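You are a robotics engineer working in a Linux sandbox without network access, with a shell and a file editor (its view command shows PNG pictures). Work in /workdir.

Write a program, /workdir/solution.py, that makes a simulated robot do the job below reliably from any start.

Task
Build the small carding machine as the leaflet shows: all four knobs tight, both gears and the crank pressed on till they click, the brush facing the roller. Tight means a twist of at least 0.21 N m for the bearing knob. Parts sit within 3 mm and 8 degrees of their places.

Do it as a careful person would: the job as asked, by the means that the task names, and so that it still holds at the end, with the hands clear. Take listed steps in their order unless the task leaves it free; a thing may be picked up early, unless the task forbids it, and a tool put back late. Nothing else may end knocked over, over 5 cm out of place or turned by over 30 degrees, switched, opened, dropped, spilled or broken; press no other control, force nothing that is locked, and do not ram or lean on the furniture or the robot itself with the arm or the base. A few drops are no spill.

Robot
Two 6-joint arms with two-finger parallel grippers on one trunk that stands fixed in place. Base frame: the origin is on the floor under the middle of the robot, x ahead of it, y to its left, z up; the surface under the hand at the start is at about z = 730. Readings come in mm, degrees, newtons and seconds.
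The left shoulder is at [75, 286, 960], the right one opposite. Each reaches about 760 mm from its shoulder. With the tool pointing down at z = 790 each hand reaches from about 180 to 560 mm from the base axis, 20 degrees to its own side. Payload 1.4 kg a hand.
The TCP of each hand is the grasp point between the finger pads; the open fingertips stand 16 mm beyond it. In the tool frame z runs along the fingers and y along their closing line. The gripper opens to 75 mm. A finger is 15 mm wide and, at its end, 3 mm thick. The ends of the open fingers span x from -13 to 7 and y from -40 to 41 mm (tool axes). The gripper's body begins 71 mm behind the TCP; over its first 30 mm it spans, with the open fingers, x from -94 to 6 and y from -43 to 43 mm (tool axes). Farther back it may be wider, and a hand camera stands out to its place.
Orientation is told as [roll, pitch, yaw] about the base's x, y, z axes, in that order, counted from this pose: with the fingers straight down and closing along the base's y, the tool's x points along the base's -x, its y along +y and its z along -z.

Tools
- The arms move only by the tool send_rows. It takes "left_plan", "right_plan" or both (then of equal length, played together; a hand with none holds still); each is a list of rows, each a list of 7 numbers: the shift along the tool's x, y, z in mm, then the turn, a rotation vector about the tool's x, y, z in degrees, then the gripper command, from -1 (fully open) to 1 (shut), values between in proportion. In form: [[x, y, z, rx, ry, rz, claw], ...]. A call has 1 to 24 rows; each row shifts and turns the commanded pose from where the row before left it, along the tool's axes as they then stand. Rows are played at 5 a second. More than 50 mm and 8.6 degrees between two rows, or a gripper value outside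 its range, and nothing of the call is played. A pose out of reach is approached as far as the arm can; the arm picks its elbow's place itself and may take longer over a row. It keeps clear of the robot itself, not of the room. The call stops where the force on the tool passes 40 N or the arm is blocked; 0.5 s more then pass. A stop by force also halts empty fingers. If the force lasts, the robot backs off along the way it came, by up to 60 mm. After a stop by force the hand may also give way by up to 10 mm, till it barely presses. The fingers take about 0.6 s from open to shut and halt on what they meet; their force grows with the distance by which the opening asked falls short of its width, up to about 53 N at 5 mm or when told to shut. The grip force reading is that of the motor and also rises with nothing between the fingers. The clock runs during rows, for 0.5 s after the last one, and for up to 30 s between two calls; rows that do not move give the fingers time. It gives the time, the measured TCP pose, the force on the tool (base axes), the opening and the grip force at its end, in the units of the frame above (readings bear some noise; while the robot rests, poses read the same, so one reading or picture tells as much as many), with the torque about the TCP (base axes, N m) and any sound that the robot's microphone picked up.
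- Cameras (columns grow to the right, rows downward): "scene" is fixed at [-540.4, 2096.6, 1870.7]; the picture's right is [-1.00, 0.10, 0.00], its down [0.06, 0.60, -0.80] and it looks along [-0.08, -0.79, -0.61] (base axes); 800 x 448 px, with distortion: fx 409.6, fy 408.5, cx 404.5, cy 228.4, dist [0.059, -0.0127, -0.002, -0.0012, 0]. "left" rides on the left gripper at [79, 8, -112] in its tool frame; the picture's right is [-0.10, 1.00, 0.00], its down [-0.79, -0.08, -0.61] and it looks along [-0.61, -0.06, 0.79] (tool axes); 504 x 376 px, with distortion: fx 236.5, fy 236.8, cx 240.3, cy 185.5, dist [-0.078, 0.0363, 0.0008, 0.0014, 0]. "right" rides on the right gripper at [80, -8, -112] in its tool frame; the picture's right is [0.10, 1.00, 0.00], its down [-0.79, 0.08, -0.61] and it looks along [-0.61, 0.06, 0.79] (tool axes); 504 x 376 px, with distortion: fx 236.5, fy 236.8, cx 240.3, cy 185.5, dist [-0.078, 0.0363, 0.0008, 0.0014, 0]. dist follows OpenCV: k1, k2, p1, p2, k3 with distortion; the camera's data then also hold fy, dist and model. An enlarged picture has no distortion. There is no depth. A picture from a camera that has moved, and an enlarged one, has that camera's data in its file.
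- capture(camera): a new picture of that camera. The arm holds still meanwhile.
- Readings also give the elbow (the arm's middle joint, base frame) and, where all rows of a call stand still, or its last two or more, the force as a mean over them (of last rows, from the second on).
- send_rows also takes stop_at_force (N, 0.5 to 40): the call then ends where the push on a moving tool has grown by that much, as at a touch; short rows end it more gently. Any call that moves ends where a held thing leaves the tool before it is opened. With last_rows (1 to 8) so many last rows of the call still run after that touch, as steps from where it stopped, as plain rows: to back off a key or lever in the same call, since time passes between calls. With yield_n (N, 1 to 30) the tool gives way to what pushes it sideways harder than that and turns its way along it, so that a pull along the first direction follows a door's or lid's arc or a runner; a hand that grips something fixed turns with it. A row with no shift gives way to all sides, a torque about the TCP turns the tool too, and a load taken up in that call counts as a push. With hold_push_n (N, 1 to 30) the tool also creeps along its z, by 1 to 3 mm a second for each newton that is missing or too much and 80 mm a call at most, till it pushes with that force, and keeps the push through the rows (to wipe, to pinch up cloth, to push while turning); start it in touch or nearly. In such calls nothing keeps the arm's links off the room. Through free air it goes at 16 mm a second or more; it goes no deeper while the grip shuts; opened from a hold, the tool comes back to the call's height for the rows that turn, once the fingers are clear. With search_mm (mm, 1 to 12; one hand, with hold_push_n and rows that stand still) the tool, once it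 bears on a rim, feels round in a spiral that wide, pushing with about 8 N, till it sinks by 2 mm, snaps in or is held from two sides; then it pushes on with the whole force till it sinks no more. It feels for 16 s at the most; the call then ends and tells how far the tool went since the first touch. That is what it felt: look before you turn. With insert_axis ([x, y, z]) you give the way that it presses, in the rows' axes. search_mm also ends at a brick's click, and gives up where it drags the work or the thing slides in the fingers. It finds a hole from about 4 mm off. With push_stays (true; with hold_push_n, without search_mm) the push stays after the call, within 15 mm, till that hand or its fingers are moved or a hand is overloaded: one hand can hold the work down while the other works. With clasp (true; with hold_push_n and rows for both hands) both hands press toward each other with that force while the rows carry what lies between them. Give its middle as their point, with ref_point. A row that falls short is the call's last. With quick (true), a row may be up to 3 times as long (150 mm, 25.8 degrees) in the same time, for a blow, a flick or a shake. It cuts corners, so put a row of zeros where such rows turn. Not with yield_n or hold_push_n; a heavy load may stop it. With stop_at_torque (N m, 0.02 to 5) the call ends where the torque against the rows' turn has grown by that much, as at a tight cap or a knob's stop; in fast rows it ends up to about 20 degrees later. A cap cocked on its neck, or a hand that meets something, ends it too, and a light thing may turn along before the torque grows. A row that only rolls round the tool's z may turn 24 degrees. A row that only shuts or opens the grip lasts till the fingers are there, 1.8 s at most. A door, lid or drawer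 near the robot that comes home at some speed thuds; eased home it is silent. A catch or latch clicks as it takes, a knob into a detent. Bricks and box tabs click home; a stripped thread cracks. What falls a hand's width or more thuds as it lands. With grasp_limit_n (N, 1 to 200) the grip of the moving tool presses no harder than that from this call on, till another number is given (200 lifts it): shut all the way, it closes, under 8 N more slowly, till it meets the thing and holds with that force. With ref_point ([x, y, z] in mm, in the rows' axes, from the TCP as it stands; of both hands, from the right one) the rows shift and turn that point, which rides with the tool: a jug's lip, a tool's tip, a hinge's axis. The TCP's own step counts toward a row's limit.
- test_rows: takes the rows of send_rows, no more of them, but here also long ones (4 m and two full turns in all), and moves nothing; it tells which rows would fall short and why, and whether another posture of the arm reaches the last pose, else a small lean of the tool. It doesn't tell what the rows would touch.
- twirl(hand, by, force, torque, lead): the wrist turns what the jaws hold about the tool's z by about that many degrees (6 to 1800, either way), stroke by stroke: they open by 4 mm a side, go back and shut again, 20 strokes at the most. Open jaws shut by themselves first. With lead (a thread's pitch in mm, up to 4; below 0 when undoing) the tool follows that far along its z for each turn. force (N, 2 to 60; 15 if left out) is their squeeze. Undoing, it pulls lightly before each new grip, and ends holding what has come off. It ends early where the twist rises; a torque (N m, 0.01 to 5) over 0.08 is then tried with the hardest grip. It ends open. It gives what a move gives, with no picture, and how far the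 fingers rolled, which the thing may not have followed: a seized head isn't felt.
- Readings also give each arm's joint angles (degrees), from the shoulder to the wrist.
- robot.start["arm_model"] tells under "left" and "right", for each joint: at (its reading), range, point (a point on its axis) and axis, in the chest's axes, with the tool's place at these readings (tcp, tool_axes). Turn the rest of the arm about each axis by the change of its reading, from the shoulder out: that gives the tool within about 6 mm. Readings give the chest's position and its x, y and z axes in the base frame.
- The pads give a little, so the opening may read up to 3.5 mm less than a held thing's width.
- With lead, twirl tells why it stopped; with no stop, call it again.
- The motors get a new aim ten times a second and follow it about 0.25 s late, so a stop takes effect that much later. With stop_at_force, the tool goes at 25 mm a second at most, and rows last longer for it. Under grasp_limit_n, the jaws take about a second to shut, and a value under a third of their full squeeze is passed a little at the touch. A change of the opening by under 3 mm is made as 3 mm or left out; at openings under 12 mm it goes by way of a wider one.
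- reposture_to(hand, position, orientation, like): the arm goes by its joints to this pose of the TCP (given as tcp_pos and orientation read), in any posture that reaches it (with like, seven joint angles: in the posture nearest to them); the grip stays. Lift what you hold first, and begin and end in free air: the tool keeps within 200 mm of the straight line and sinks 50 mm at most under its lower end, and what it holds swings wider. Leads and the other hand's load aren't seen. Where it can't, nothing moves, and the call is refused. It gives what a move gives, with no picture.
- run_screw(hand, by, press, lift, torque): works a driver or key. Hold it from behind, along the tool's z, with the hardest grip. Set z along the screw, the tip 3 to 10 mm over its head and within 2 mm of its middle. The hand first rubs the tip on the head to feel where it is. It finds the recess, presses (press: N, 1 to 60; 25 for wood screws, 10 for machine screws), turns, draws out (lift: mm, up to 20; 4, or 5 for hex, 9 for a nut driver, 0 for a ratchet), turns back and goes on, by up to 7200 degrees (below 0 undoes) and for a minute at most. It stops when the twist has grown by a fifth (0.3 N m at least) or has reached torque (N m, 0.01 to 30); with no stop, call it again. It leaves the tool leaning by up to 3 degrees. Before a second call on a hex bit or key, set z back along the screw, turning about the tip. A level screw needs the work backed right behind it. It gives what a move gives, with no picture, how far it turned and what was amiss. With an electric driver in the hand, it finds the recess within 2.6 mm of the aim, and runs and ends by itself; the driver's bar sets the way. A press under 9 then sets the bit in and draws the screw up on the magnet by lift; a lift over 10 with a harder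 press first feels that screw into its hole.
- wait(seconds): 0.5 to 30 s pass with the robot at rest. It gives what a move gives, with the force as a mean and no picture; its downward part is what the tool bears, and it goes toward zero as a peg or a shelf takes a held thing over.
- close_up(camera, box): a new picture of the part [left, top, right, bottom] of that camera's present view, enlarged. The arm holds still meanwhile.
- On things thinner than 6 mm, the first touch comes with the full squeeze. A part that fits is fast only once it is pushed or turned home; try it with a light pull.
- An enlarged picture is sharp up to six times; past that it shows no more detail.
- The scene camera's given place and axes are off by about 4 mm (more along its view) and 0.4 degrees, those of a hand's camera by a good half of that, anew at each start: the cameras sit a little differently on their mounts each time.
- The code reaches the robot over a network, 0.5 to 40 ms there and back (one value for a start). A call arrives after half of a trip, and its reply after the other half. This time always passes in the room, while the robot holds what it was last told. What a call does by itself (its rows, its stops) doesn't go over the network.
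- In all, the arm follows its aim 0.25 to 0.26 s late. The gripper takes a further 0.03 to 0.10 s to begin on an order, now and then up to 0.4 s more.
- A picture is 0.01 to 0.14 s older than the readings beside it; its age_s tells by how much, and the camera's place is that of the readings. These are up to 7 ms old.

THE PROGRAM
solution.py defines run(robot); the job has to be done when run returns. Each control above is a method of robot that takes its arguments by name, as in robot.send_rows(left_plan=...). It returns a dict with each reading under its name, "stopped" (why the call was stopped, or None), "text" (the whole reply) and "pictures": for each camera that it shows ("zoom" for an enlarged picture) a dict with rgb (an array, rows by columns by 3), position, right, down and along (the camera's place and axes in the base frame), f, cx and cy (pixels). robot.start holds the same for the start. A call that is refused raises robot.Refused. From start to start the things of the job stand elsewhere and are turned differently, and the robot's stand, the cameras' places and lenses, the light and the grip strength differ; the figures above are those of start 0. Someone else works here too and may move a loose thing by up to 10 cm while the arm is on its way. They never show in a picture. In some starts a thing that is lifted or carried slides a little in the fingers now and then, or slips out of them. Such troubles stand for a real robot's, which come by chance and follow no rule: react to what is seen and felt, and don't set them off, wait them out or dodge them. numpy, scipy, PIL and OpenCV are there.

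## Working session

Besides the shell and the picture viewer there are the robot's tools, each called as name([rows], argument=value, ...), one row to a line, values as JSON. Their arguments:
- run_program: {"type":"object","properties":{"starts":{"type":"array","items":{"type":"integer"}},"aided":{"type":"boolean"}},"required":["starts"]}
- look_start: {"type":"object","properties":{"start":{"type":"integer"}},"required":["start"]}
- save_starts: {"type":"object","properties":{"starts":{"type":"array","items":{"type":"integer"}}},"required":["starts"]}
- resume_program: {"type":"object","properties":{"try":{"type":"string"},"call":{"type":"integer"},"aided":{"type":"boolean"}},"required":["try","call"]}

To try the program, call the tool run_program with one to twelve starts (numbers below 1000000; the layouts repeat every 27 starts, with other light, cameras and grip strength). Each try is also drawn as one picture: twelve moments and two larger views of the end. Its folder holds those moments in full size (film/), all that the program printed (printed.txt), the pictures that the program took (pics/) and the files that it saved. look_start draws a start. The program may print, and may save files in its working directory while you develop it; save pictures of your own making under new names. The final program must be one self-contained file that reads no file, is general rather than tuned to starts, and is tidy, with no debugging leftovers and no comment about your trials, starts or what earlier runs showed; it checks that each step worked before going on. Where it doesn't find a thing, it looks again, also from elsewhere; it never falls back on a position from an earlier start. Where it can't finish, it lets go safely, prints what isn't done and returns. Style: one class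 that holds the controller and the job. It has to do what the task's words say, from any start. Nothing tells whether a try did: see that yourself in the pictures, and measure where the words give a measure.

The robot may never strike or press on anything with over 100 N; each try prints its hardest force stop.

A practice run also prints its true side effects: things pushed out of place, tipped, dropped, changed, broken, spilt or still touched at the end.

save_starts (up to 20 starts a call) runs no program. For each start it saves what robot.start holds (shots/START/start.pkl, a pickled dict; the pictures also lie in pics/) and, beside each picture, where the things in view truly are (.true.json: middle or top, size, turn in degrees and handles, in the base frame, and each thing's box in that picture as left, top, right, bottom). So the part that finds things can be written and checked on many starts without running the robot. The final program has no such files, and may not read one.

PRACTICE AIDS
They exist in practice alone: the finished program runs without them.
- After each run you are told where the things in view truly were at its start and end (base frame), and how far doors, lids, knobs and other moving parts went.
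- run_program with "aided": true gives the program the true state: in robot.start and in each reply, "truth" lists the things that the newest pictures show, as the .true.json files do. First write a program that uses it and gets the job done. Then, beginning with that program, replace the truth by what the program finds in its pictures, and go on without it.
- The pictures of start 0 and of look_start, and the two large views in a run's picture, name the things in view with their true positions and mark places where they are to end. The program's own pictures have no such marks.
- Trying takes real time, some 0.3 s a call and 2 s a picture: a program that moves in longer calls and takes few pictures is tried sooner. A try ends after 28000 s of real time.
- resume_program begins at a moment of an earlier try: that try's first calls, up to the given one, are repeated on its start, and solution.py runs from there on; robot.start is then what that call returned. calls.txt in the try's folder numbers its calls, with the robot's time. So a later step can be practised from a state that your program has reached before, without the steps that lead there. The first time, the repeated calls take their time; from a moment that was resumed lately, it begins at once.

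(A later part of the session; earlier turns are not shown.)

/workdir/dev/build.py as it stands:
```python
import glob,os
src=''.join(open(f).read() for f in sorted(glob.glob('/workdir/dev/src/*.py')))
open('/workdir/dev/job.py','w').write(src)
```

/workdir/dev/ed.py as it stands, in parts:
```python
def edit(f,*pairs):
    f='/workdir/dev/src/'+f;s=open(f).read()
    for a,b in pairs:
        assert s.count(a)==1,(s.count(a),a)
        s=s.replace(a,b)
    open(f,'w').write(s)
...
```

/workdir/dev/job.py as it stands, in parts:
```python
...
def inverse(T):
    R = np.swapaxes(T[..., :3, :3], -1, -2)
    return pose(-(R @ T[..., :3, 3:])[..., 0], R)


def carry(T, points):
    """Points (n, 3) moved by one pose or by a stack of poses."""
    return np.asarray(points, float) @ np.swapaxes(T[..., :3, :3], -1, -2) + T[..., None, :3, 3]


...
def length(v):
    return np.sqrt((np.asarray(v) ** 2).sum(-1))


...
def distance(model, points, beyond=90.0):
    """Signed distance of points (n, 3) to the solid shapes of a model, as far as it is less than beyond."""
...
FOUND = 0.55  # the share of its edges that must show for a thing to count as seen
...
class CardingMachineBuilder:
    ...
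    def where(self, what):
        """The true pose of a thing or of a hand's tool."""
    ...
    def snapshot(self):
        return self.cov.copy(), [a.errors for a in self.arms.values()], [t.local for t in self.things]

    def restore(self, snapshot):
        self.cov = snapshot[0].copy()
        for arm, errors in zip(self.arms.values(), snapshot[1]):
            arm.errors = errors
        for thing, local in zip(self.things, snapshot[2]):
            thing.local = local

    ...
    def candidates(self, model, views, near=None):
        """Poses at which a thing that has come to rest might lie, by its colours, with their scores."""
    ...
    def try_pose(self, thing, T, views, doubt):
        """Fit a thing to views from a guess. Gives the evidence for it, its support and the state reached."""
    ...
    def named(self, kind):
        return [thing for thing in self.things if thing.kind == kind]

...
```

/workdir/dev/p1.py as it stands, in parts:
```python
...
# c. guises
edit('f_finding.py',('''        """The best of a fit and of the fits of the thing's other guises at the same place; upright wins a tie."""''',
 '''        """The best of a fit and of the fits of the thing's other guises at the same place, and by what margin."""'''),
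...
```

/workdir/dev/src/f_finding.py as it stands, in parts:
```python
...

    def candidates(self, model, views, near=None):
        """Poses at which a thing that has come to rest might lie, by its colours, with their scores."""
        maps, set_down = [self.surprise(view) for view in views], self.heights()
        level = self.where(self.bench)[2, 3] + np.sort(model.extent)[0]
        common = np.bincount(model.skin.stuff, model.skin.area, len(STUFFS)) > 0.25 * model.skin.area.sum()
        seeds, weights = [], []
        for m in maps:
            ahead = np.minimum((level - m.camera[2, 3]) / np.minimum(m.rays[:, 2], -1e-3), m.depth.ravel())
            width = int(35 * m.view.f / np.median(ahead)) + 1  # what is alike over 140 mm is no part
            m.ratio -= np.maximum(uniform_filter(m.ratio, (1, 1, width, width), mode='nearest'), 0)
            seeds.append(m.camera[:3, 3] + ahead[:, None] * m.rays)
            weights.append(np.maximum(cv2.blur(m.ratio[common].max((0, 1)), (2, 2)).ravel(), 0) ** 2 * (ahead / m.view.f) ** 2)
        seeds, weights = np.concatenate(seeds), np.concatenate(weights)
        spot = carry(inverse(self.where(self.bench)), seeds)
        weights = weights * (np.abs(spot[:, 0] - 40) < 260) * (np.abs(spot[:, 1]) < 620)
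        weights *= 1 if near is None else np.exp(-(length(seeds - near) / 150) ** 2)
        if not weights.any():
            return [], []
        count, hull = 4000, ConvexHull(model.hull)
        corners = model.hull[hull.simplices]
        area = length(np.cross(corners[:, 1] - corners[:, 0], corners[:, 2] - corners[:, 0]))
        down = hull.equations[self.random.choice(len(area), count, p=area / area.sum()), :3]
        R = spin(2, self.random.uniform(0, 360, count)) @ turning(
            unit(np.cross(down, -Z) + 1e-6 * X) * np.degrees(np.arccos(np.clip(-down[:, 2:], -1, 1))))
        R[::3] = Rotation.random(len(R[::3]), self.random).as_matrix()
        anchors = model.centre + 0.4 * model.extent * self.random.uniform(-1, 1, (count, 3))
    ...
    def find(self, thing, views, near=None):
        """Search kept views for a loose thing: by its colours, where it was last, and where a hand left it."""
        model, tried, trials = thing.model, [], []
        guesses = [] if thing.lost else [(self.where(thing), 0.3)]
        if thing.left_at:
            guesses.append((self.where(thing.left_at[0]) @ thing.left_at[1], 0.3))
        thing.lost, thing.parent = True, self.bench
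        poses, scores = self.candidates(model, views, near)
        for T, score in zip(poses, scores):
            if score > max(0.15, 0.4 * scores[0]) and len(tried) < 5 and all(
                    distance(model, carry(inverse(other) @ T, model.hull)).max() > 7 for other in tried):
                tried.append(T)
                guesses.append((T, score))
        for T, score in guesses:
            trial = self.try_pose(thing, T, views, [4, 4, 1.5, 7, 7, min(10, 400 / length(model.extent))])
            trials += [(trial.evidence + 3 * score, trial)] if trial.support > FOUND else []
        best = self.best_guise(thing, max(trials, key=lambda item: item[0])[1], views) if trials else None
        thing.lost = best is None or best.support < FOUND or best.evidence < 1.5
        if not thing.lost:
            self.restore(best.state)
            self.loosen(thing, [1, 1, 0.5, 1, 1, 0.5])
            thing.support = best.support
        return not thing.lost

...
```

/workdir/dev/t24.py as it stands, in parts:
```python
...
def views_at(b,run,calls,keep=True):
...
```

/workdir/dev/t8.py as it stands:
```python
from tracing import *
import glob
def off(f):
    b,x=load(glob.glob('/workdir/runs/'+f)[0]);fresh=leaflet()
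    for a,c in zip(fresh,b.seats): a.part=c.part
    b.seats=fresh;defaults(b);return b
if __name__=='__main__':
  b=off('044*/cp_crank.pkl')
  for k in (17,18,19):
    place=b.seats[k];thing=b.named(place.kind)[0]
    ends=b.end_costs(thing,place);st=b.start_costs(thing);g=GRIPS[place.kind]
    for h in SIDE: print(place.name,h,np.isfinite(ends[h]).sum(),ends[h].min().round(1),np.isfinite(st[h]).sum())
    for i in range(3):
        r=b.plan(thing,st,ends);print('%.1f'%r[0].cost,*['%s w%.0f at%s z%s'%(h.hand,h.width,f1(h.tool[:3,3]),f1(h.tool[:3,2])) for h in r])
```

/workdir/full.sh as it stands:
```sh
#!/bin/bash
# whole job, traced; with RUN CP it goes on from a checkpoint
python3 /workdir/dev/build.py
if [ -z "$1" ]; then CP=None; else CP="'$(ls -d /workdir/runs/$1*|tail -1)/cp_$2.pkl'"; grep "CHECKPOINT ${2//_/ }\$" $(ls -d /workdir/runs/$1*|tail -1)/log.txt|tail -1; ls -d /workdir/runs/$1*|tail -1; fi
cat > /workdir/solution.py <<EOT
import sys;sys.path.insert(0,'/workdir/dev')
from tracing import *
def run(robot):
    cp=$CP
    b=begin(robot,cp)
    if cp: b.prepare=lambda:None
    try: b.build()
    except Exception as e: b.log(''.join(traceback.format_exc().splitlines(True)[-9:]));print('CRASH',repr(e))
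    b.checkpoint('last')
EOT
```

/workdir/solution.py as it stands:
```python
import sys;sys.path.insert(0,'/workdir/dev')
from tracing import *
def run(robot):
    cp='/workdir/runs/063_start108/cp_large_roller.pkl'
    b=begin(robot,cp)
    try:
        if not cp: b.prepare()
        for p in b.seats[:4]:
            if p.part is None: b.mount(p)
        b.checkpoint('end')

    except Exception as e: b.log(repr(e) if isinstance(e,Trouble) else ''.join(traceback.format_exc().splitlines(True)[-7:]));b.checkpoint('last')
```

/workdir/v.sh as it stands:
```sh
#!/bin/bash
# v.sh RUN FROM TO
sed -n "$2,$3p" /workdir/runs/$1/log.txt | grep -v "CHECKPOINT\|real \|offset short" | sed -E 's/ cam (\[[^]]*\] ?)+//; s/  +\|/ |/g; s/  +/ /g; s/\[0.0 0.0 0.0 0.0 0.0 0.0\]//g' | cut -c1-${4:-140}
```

```bash
cd /workdir; ./v.sh 064_start108 1 40 150; cd dev; export PYTHONPATH=/workdir/dev:$PYTHONPATH; cat > /tmp/w5.py <<'E'
from t24 import *
import sys,time
for run in sys.argv[1:]:
    b=off(run+'/cp_feed_chute.pkl');b.log=lambda *a:None
    calls=[int(l.split()[0]) for l in open('/workdir/runs/%s/calls.txt'%run) if 'close_up' in l][2:10]
    vs=views_at(b,run,calls)
    for t in b.named('knob'):
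        c=carry(b.where(t),[t.model.centre])[0];st=b.snapshot();t.lost=True
        P,s=b.candidates(t.model,vs);tr=b.try_pose(t,P[0],vs,[4,4,1.5,7,7,10])
        print(run,f1(c),np.round(s[:4],2),[int(length(carry(p,[t.model.centre])[0]-c)) for p in P[:4]],'up',f1(P[0][:3,2]),f1(b.where(t)[:3,2]),'sup %.2f ev %.1f'%(tr.support,tr.evidence),flush=True)
        b.restore(st);t.lost=False
E
python3 /tmp/w5.py 063_start108 063_start113
```

```text
 295 420 > mount large roller
 295 420 plan large roller 14.6 left at[0.0 -12.3 41.8] z[0.0 0.0 -1.0]
 295 420 > grasp large roller
 297 424 fingers left 72 -> 72.3
 300 428 settle left 0 miss [-2.0 -1.3 1.0]
 301 428 look#66 l| frame 0.73/44 | large roller 0.67/104 [0.2 -0.2 0.4 -0.0 -0.3 -0.3]
 307 434 settle left 6 miss [0.3 0.8 0.9]
 308 434 look#67 l| frame 0.75/19 | large roller 0.51/99 [0.2 -0.0 0.3 -0.0 0.1 0.1]
 310 436 settle left 2 miss [0.5 0.5 1.0]
 311 437 fingers left 0 -> 57.9
 312 442 drawn out large roller by [-1.9 0.6 67.7] F [-1.4 0.8 -4.9] lag 2.3
 313 442 look#68 l| frame 0.71/58 | large roller 0.73/73 [1.9 -3.5 -5.0 4.2 1.9 -0.6]
 313 442 plan large roller 1.1 left at[-0.6 -11.0 52.2] z[0.1 -0.0 -1.0]
 313 442 > engage large roller large roller
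 318 449 look#69 lr| frame 0.59/219 | large roller 0.64/142 [2.1 0.9 0.3 -1.0 2.0 -0.0]
 319 451 settle left 1 miss [0.5 1.3 -1.1 0.3 1.7 -1.2]
 321 451 look#70 lr| frame 0.68/217 | large roller 0.67/137 [0.3 0.4 -0.1 -0.5 0.5 -0.1]
 323 453 settle left 2 miss [-0.6 0.4 -1.0 -0.5 0.3 -1.2]
 324 454 settle left 1 miss [0.5 0.4 1.5 0.5 0.4 1.4]
 330 454 look#71 rrlllr| frame 0.58/398 | large roller 0.73/507 [-0.4 -0.3 0.0 0.5 -0.3 -0.1]
 333 459 settle left 3 miss [0.3 -0.2 1.1 0.4 -0.2 1.3]
 336 460 look#72 lr| frame 0.63/234 | large roller 0.45/119 [1.1 0.1 0.4 -0.2 1.1 -0.4]
 336 460 mistrust left
 336 460 look#73 lr| frame 0.63/235 | large roller 0.49/118 [0.6 0.4 -0.1 -0.8 0.6 0.2]
 336 460 mistrust left
 336 460 look#74 lr| frame 0.63/235 | large roller 0.48/118 [0.6 0.4 -0.1 -0.8 0.6 0.2]
 337 464 > release large roller frame
 338 465 fingers left 64 -> 64.5
 339 467 > review large roller large roller
 341 467 look#75 lr| frame 0.52/390 | large roller 0.45/118 
 341 467 trial ev 8.8 sup 0.54 par 0.97 at [0.0 1.3 -1.3 -0.1 0.3 0.3]
 341 467 trial ev 7.6 sup 0.53 par 0.97 at [0.6 0.5 -0.9 -0.0 0.1 0.3]
063_start108 [538.4 -185.4 757.3] [0.72 0.72 0.7  0.61] [1, 2, 1, 6] up [0.0 0.1 1.0] [0.0 -0.0 1.0] sup 0.87 ev 14.9
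063_start108 [359.8 103.1 747.8] [0.66 0.59 0.59 0.58] [9, 2, 11, 1] up [0.3 -0.1 -0.9] [0.0 -0.0 1.0] sup 0.46 ev 1.2
063_start108 [373.5 -128.4 748.1] [0.69 0.66 0.64 0.58] [8, 8, 9, 0] up [0.5 0.1 -0.9] [0.0 -0.0 1.0] sup 0.52 ev 1.1
063_start108 [505.9 218.3 760.0] [0.18 0.05 0.03 0.03] [10, 299, 269, 294] up [0.3 -0.1 -1.0] [0.0 0.5 0.9] sup 0.91 ev 3.3
063_start113 [499.3 -99.1 756.4] [0.97 0.95 0.92 0.78] [1, 0, 1, 12] up [-0.2 -0.0 1.0] [0.0 0.0 1.0] sup 0.90 ev 19.7
063_start113 [357.4 89.2 756.9] [1.06 1.01 0.96 0.92] [0, 0, 1, 2] up [-0.0 -0.0 1.0] [0.0 -0.0 1.0] sup 0.91 ev 18.6
063_start113 [365.5 201.9 756.9] [0.59 0.56 0.55 0.54] [155, 145, 159, 137] up [0.3 -0.7 -0.7] [0.0 0.0 1.0] sup 0.26 ev -5.5
063_start113 [472.6 315.7 756.7] [0.54 0.53 0.52 0.51] [125, 135, 133, 131] up [-0.4 0.6 0.7] [-0.0 0.0 1.0] sup 0.18 ev -9.5
```

```bash
cd /workdir/dev; export PYTHONPATH=/workdir/dev:$PYTHONPATH; sed -i 's/^import sys,time/import sys,time,job\nif sys.argv[1]=="old": job.uniform_filter=lambda r,*a,**k:0*r\ndel sys.argv[1]/' /tmp/w5.py; (python3 /tmp/w5.py old 063_start108 063_start113 > /tmp/o1 2>&1 &); python3 /tmp/w5.py new 063_start113 063_start110; sleep 3; cat /tmp/o1
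```

```text
063_start113 [499.3 -99.1 756.4] [0.97 0.95 0.92 0.78] [1, 0, 1, 12] up [-0.2 -0.0 1.0] [0.0 0.0 1.0] sup 0.90 ev 19.7
063_start113 [357.4 89.2 756.9] [1.06 1.01 0.96 0.92] [0, 0, 1, 2] up [-0.0 -0.0 1.0] [0.0 -0.0 1.0] sup 0.91 ev 18.6
063_start113 [365.5 201.9 756.9] [0.59 0.56 0.55 0.54] [155, 145, 159, 137] up [0.3 -0.7 -0.7] [0.0 0.0 1.0] sup 0.26 ev -5.5
063_start113 [472.6 315.7 756.7] [0.54 0.53 0.52 0.51] [125, 135, 133, 131] up [-0.4 0.6 0.7] [-0.0 0.0 1.0] sup 0.18 ev -9.5
063_start110 [385.9 -31.7 756.0] [1.22 1.2  1.18 0.75] [0, 0, 0, 8] up [0.0 -0.0 1.0] [-0.0 0.0 1.0] sup 0.85 ev 17.6
063_start110 [414.5 237.6 755.8] [1.08 1.05 1.04 1.03] [0, 1, 5, 1] up [0.0 0.0 1.0] [0.0 -0.0 1.0] sup 0.86 ev 16.9
063_start110 [387.9 49.8 755.1] [0.57 0.53 0.46 0.45] [1, 3, 4, 3] up [0.1 -0.0 1.0] [0.0 -0.0 1.0] sup 0.88 ev 10.4
063_start110 [365.0 161.2 746.6] [0.62 0.6  0.6  0.58] [9, 8, 0, 0] up [0.4 0.0 -0.9] [0.0 -0.0 1.0] sup 0.53 ev 1.1
063_start108 [538.4 -185.4 757.3] [0.72 0.72 0.7  0.61] [1, 2, 1, 6] up [0.0 0.1 1.0] [0.0 -0.0 1.0] sup 0.87 ev 14.9
063_start108 [359.8 103.1 747.8] [0.66 0.59 0.59 0.58] [9, 2, 11, 1] up [0.3 -0.1 -0.9] [0.0 -0.0 1.0] sup 0.46 ev 1.2
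063_start108 [373.5 -128.4 748.1] [0.69 0.66 0.64 0.58] [8, 8, 9, 0] up [0.5 0.1 -0.9] [0.0 -0.0 1.0] sup 0.52 ev 1.1
063_start108 [505.9 218.3 760.0] [0.18 0.05 0.03 0.03] [10, 299, 269, 294] up [0.3 -0.1 -1.0] [0.0 0.5 0.9] sup 0.91 ev 3.3
063_start113 [499.3 -99.1 756.4] [0.97 0.91 0.82 0.81] [1, 2, 6, 12] up [-0.1 -0.0 1.0] [0.0 0.0 1.0] sup 0.90 ev 20.0
063_start113 [357.4 89.2 756.9] [1.04 1.   0.99 0.67] [1, 1, 0, 5] up [-0.1 0.0 1.0] [0.0 -0.0 1.0] sup 0.91 ev 18.5
063_start113 [365.5 201.9 756.9] [0.6  0.56 0.55 0.53] [156, 138, 1, 139] up [0.2 -0.7 -0.6] [0.0 0.0 1.0] sup 0.21 ev -7.4
063_start113 [472.6 315.7 756.7] [0.6  0.58 0.56 0.55] [134, 133, 132, 130] up [0.3 -0.7 -0.7] [-0.0 0.0 1.0] sup 0.26 ev -5.6
```

```bash
cd /workdir/dev; export PYTHONPATH=/workdir/dev:$PYTHONPATH; cat > /tmp/e65.py <<'E'
from ed import *
edit('f_finding.py',('''    def candidates(self, model, views, near=None):
        """Poses at which a thing that has come to rest might lie, by its colours, with their scores."""''',
'''    def candidates(self, model, views, near=None, tried=()):
        """Poses at which a thing that has come to rest might lie, by its colours, with their scores.

        The search favours the place near, if one is given, and passes over the poses in tried.
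        """'''),
("        if not weights.any():\n","""        for T in tried:
            weights *= distance(model, carry(inverse(T), seeds)) > 20
        if not weights.any():
"""),
("""        poses, scores = self.candidates(model, views, near)
        for T, score in zip(poses, scores):
            if score > max(0.15, 0.4 * scores[0]) and len(tried) < 5 and all(
                    distance(model, carry(inverse(other) @ T, model.hull)).max() > 7 for other in tried):
                tried.append(T)
                guesses.append((T, score))
        for T, score in guesses:
            trial = self.try_pose(thing, T, views, [4, 4, 1.5, 7, 7, min(10, 400 / length(model.extent))])
            trials += [(trial.evidence + 3 * score, trial)] if trial.support > FOUND else []
""","""        for most in (5, 10, 15):
            poses, scores = self.candidates(model, views, near, tried)
            for T, score in zip(poses, scores):
                if score > max(0.15, 0.4 * scores[0]) and len(tried) < most and all(
                        distance(model, carry(inverse(other) @ T, model.hull)).max() > 7 for other in tried):
                    tried.append(T)
                    guesses.append((T, score))
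            for T, score in guesses:
                trial = self.try_pose(thing, T, views, [4, 4, 1.5, 7, 7, min(10, 400 / length(model.extent))])
                trials += [(trial.evidence + 3 * score, trial)] if trial.support > FOUND and trial.evidence > 0 else []
            if trials or not guesses:
                break
            guesses = []
"""))
E
python3 /tmp/e65.py; python3 build.py; grep -n "def candidates\|def find" tracing.py; (python3 /tmp/w4.py 063_start{108,81} > /tmp/o1 2>&1 &) ; python3 /tmp/w4.py 063_start{113,110} 2>&1 | tail -8; sleep 8; cat /tmp/o1
```

```text
58:    def find(s,thing,views,near=None):
063_start113 57s chu 0 bru 0 blo 154 blo 1 cap 0 cap 1 kno 0 kno 0 kno 1 kno 1
063_start110 46s chu 1 bru 1 blo 7 blo 3 cap 1 cap 17 kno 1 kno 1 kno 1 kno 1
063_start108 52s chu 2 bru 2 blo 2 blo 2 cap 1 cap 1 kno 2 kno 2 kno 2 kno LOST
063_start81 48s chu 1 bru 0 blo 1 blo 1 cap 1 cap 1 kno 1 kno 1 kno 0 kno LOST
```

```bash
cd /workdir; for s in 128 110; do n=$(grep -n "TROUBLE the crank is stuck" runs/063_start$s/log.txt | head -1 | cut -d: -f1); ./v.sh 063_start$s $((n-16)) $((n+30)) 150 | grep -v "look#.*frame 0.[78].*[0-9] *$"; echo; done; ./v.sh 063_start108 1151 1175 150
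```

```text
1395 2115 > mount crank
1395 2115 plan crank 16.1 left at[-21.7 9.8 55.5] z[0.2 -1.0 0.0] right at[-8.4 0.0 -7.1] z[0.8 0.0 0.6]
1395 2115 > grasp crank
1397 2118 fingers left 26 -> 26.8
1401 2127 settle left 1 miss [-0.1 -1.4 3.2]
1402 2127 look#244 l| frame 0.00/0 | crank 0.74/88 [-1.0 -2.9 0.2 1.2 -0.7 -1.2]
1405 2130 settle left 3 miss [0.6 -0.7 0.6]
1406 2130 look#245 l| frame 0.00/0 | crank 0.49/79 [-0.2 0.2 -0.1 0.6 -0.3 -0.1]
1407 2131 settle left 1 miss [0.0 -0.5 -1.7]
1408 2132 fingers left 0 -> 15.3
1410 2136 > release crank bench
1411 2137 fingers left 26 -> 26.5
1412 2138 TROUBLE the crank is stuck
1412 2138 > recover
1417 2151 > find_frame
1421 2157 frame at [-26.8 14.8 0.1 -0.0 -0.1 4.0]
1421 2157 > inspect crank
1423 2166 look#248 r| frame 0.00/0 | crank 0.15/47 [-0.0 -0.2 -0.1 0.6 -0.1 0.1]
1425 2170 look#249 r| frame 0.00/0 | crank 0.60/142 [0.0 1.2 -3.1 -3.5 2.0 1.2]
1425 2170 find crank True 0.63 [480.5 -310.2 776.2] up [-0.1 0.0 1.0]
1425 2170 plan crank 21.2 left at[-21.7 9.8 55.5] z[0.2 -1.0 0.0] right at[-8.4 0.0 -10.0] z[0.6 0.0 0.8]
1425 2170 > grasp crank
1426 2174 fingers left 26 -> 26.5
1430 2184 settle left 1 miss [-1.0 -1.8 2.2]
1431 2184 look#250 l| frame 0.00/0 | crank 0.77/86 [-2.1 -2.5 -0.5 2.2 0.4 -1.3]
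1434 2187 settle left 3 miss [-0.5 -0.7 0.2]
1435 2187 look#251 l| frame 0.00/0 | crank 0.67/91 [1.1 1.9 -0.1 -0.3 -0.3 1.9]
1442 2192 settle left 7 miss [0.1 0.1 -0.5]
1443 2193 fingers left 0 -> 15.3
1444 2195 drawn out crank by [-0.3 -0.0 37.2] F [-2.0 2.2 1.0] lag -2.2
1445 2195 look#252 l| frame 0.00/0 | crank 0.70/92 [3.6 0.3 -3.7 1.2 1.3 1.1]
1445 2195 plan crank 14.1 left at[-23.4 7.5 55.4] z[0.2 -1.0 0.0] right at[-8.4 0.0 -10.0] z[0.6 0.0 0.8]
1445 2195 > hand_over crank
1448 2208 > grasp crank
1449 2208 fingers right 33 -> 33.5
1452 2215 settle right 1 miss [0.7 -1.3 0.3]

1523 2451 > mount crank
1523 2451 plan crank 16.1 left at[-33.4 9.4 55.5] z[0.3 -0.9 0.0] right at[-8.4 0.0 -7.1] z[0.8 0.0 0.6]
1523 2451 > grasp crank
1525 2454 fingers left 26 -> 26.7
1529 2462 settle left 1 miss [0.9 -0.8 3.3]
1530 2462 look#288 l| frame 0.00/0 | crank 0.77/68 [-0.1 2.6 0.1 0.1 0.1 0.5]
1533 2466 settle left 3 miss [0.3 -0.6 0.1]
1534 2466 look#289 l| frame 0.00/0 | crank 0.71/78 [0.3 1.1 0.1 0.1 -0.1 0.6]
1539 2470 settle left 5 miss [0.2 0.6 -0.9]
1540 2470 fingers left 0 -> 15.0
1542 2475 > release crank bench
1543 2476 fingers left 26 -> 26.2
1544 2477 TROUBLE the crank is stuck
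1544 2477 > recover
1549 2491 > find_frame
1553 2497 frame at [-28.5 14.9 0.0 -0.1 -0.2 3.0]
1553 2497 > inspect crank
1555 2506 look#292 r| frame 0.00/0 | crank 0.80/36 [-0.5 -0.6 -1.9 1.7 -2.3 -0.9]
1557 2510 look#293 r| frame 0.00/0 | crank 0.52/137 [0.1 -0.6 -1.2 -0.5 0.6 -0.2]
1557 2510 find crank True 0.65 [480.4 -309.0 776.2] up [-0.1 0.0 1.0]
1557 2510 plan crank 20.5 left at[-31.7 9.8 55.5] z[0.2 -1.0 0.0] right at[-9.5 0.0 -5.5] z[0.9 0.0 0.5]
1557 2510 > grasp crank
1558 2514 fingers left 26 -> 26.1
1562 2523 settle left 1 miss [0.1 -1.1 2.7]
1563 2523 look#294 l| frame 0.00/0 | crank 0.81/81 [-1.1 0.1 -0.7 1.7 0.9 1.0]
1567 2527 settle left 4 miss [-0.1 -0.9 -0.6]
1568 2527 look#295 l| frame 0.00/0 | crank 0.72/83 [-0.1 -0.7 -0.1 1.4 -0.2 -1.4]
1570 2529 settle left 2 miss [-0.6 -0.3 -1.7]
1571 2530 fingers left 0 -> 15.1
1572 2532 drawn out crank by [-0.6 -0.9 34.8] F [3.9 -6.3 -4.2] lag 0.2
1573 2532 look#296 l| frame 0.00/0 | crank 0.77/79 [2.2 0.7 3.6 -0.5 -2.3 1.1]
1573 2532 plan crank 14.7 left at[-34.2 10.8 55.6] z[0.2 -1.0 -0.0] right at[-9.5 0.0 -5.5] z[0.9 0.0 0.5]
1573 2532 > hand_over crank
1577 2545 > grasp crank
1578 2546 fingers right 33 -> 32.7
1578 2546 TROUBLE there is no clear way for the right arm

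1493 2324 plan crank 16.0 left at[-33.4 9.4 55.5] z[0.3 -0.9 0.0] right at[-8.4 0.0 -7.1] z[0.8 0.0 0.6]
1493 2324 > grasp crank
1495 2327 fingers left 26 -> 26.8
1500 2336 settle left 1 miss [0.5 -0.3 5.2]
1501 2336 look#279 l| frame 0.00/0 | crank 0.72/72 [0.2 2.8 0.2 0.6 -0.1 0.7]
1503 2339 settle left 2 miss [0.6 -0.4 1.0]
1504 2339 look#280 l| frame 0.00/0 | crank 0.75/104 [0.2 1.9 -0.5 -0.1 0.8 1.0]
1506 2340 settle left 2 miss [0.1 -0.6 0.1]
1507 2341 fingers left 0 -> 13.0
1508 2344 drawn out crank by [-0.3 0.4 30.0] F [3.2 -3.4 -5.4] lag 5.0
1509 2344 look#281 l| frame 0.00/0 | crank 0.71/80 [0.4 -0.3 -1.1 0.0 -0.2 0.1]
1509 2344 plan crank 12.0 left at[-33.2 7.8 55.8] z[0.3 -0.9 0.0] right at[-8.4 0.0 -7.1] z[0.8 0.0 0.6]
1509 2344 > hand_over crank
1513 2355 > grasp crank
1514 2356 fingers right 33 -> 33.2
1517 2363 settle right 1 miss [-1.6 -1.3 0.2]
1519 2363 look#282 lr| frame 0.80/122 | crank 0.43/144 [-0.0 0.0 -0.0 -0.0 0.0 0.0]
1519 2363 mistrust left
1519 2363 look#283 lr| frame 0.80/123 | crank 0.79/162 [-3.8 0.8 11.0 1.6 0.3 0.5]
1520 2364 TROUBLE stopped in row 1 (left hand): the held thing left the tool
1520 2364 > recover
```

```bash
cd /workdir; cp -r dev/src dev/src_065; ./full.sh
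```

```text
(no output)
```

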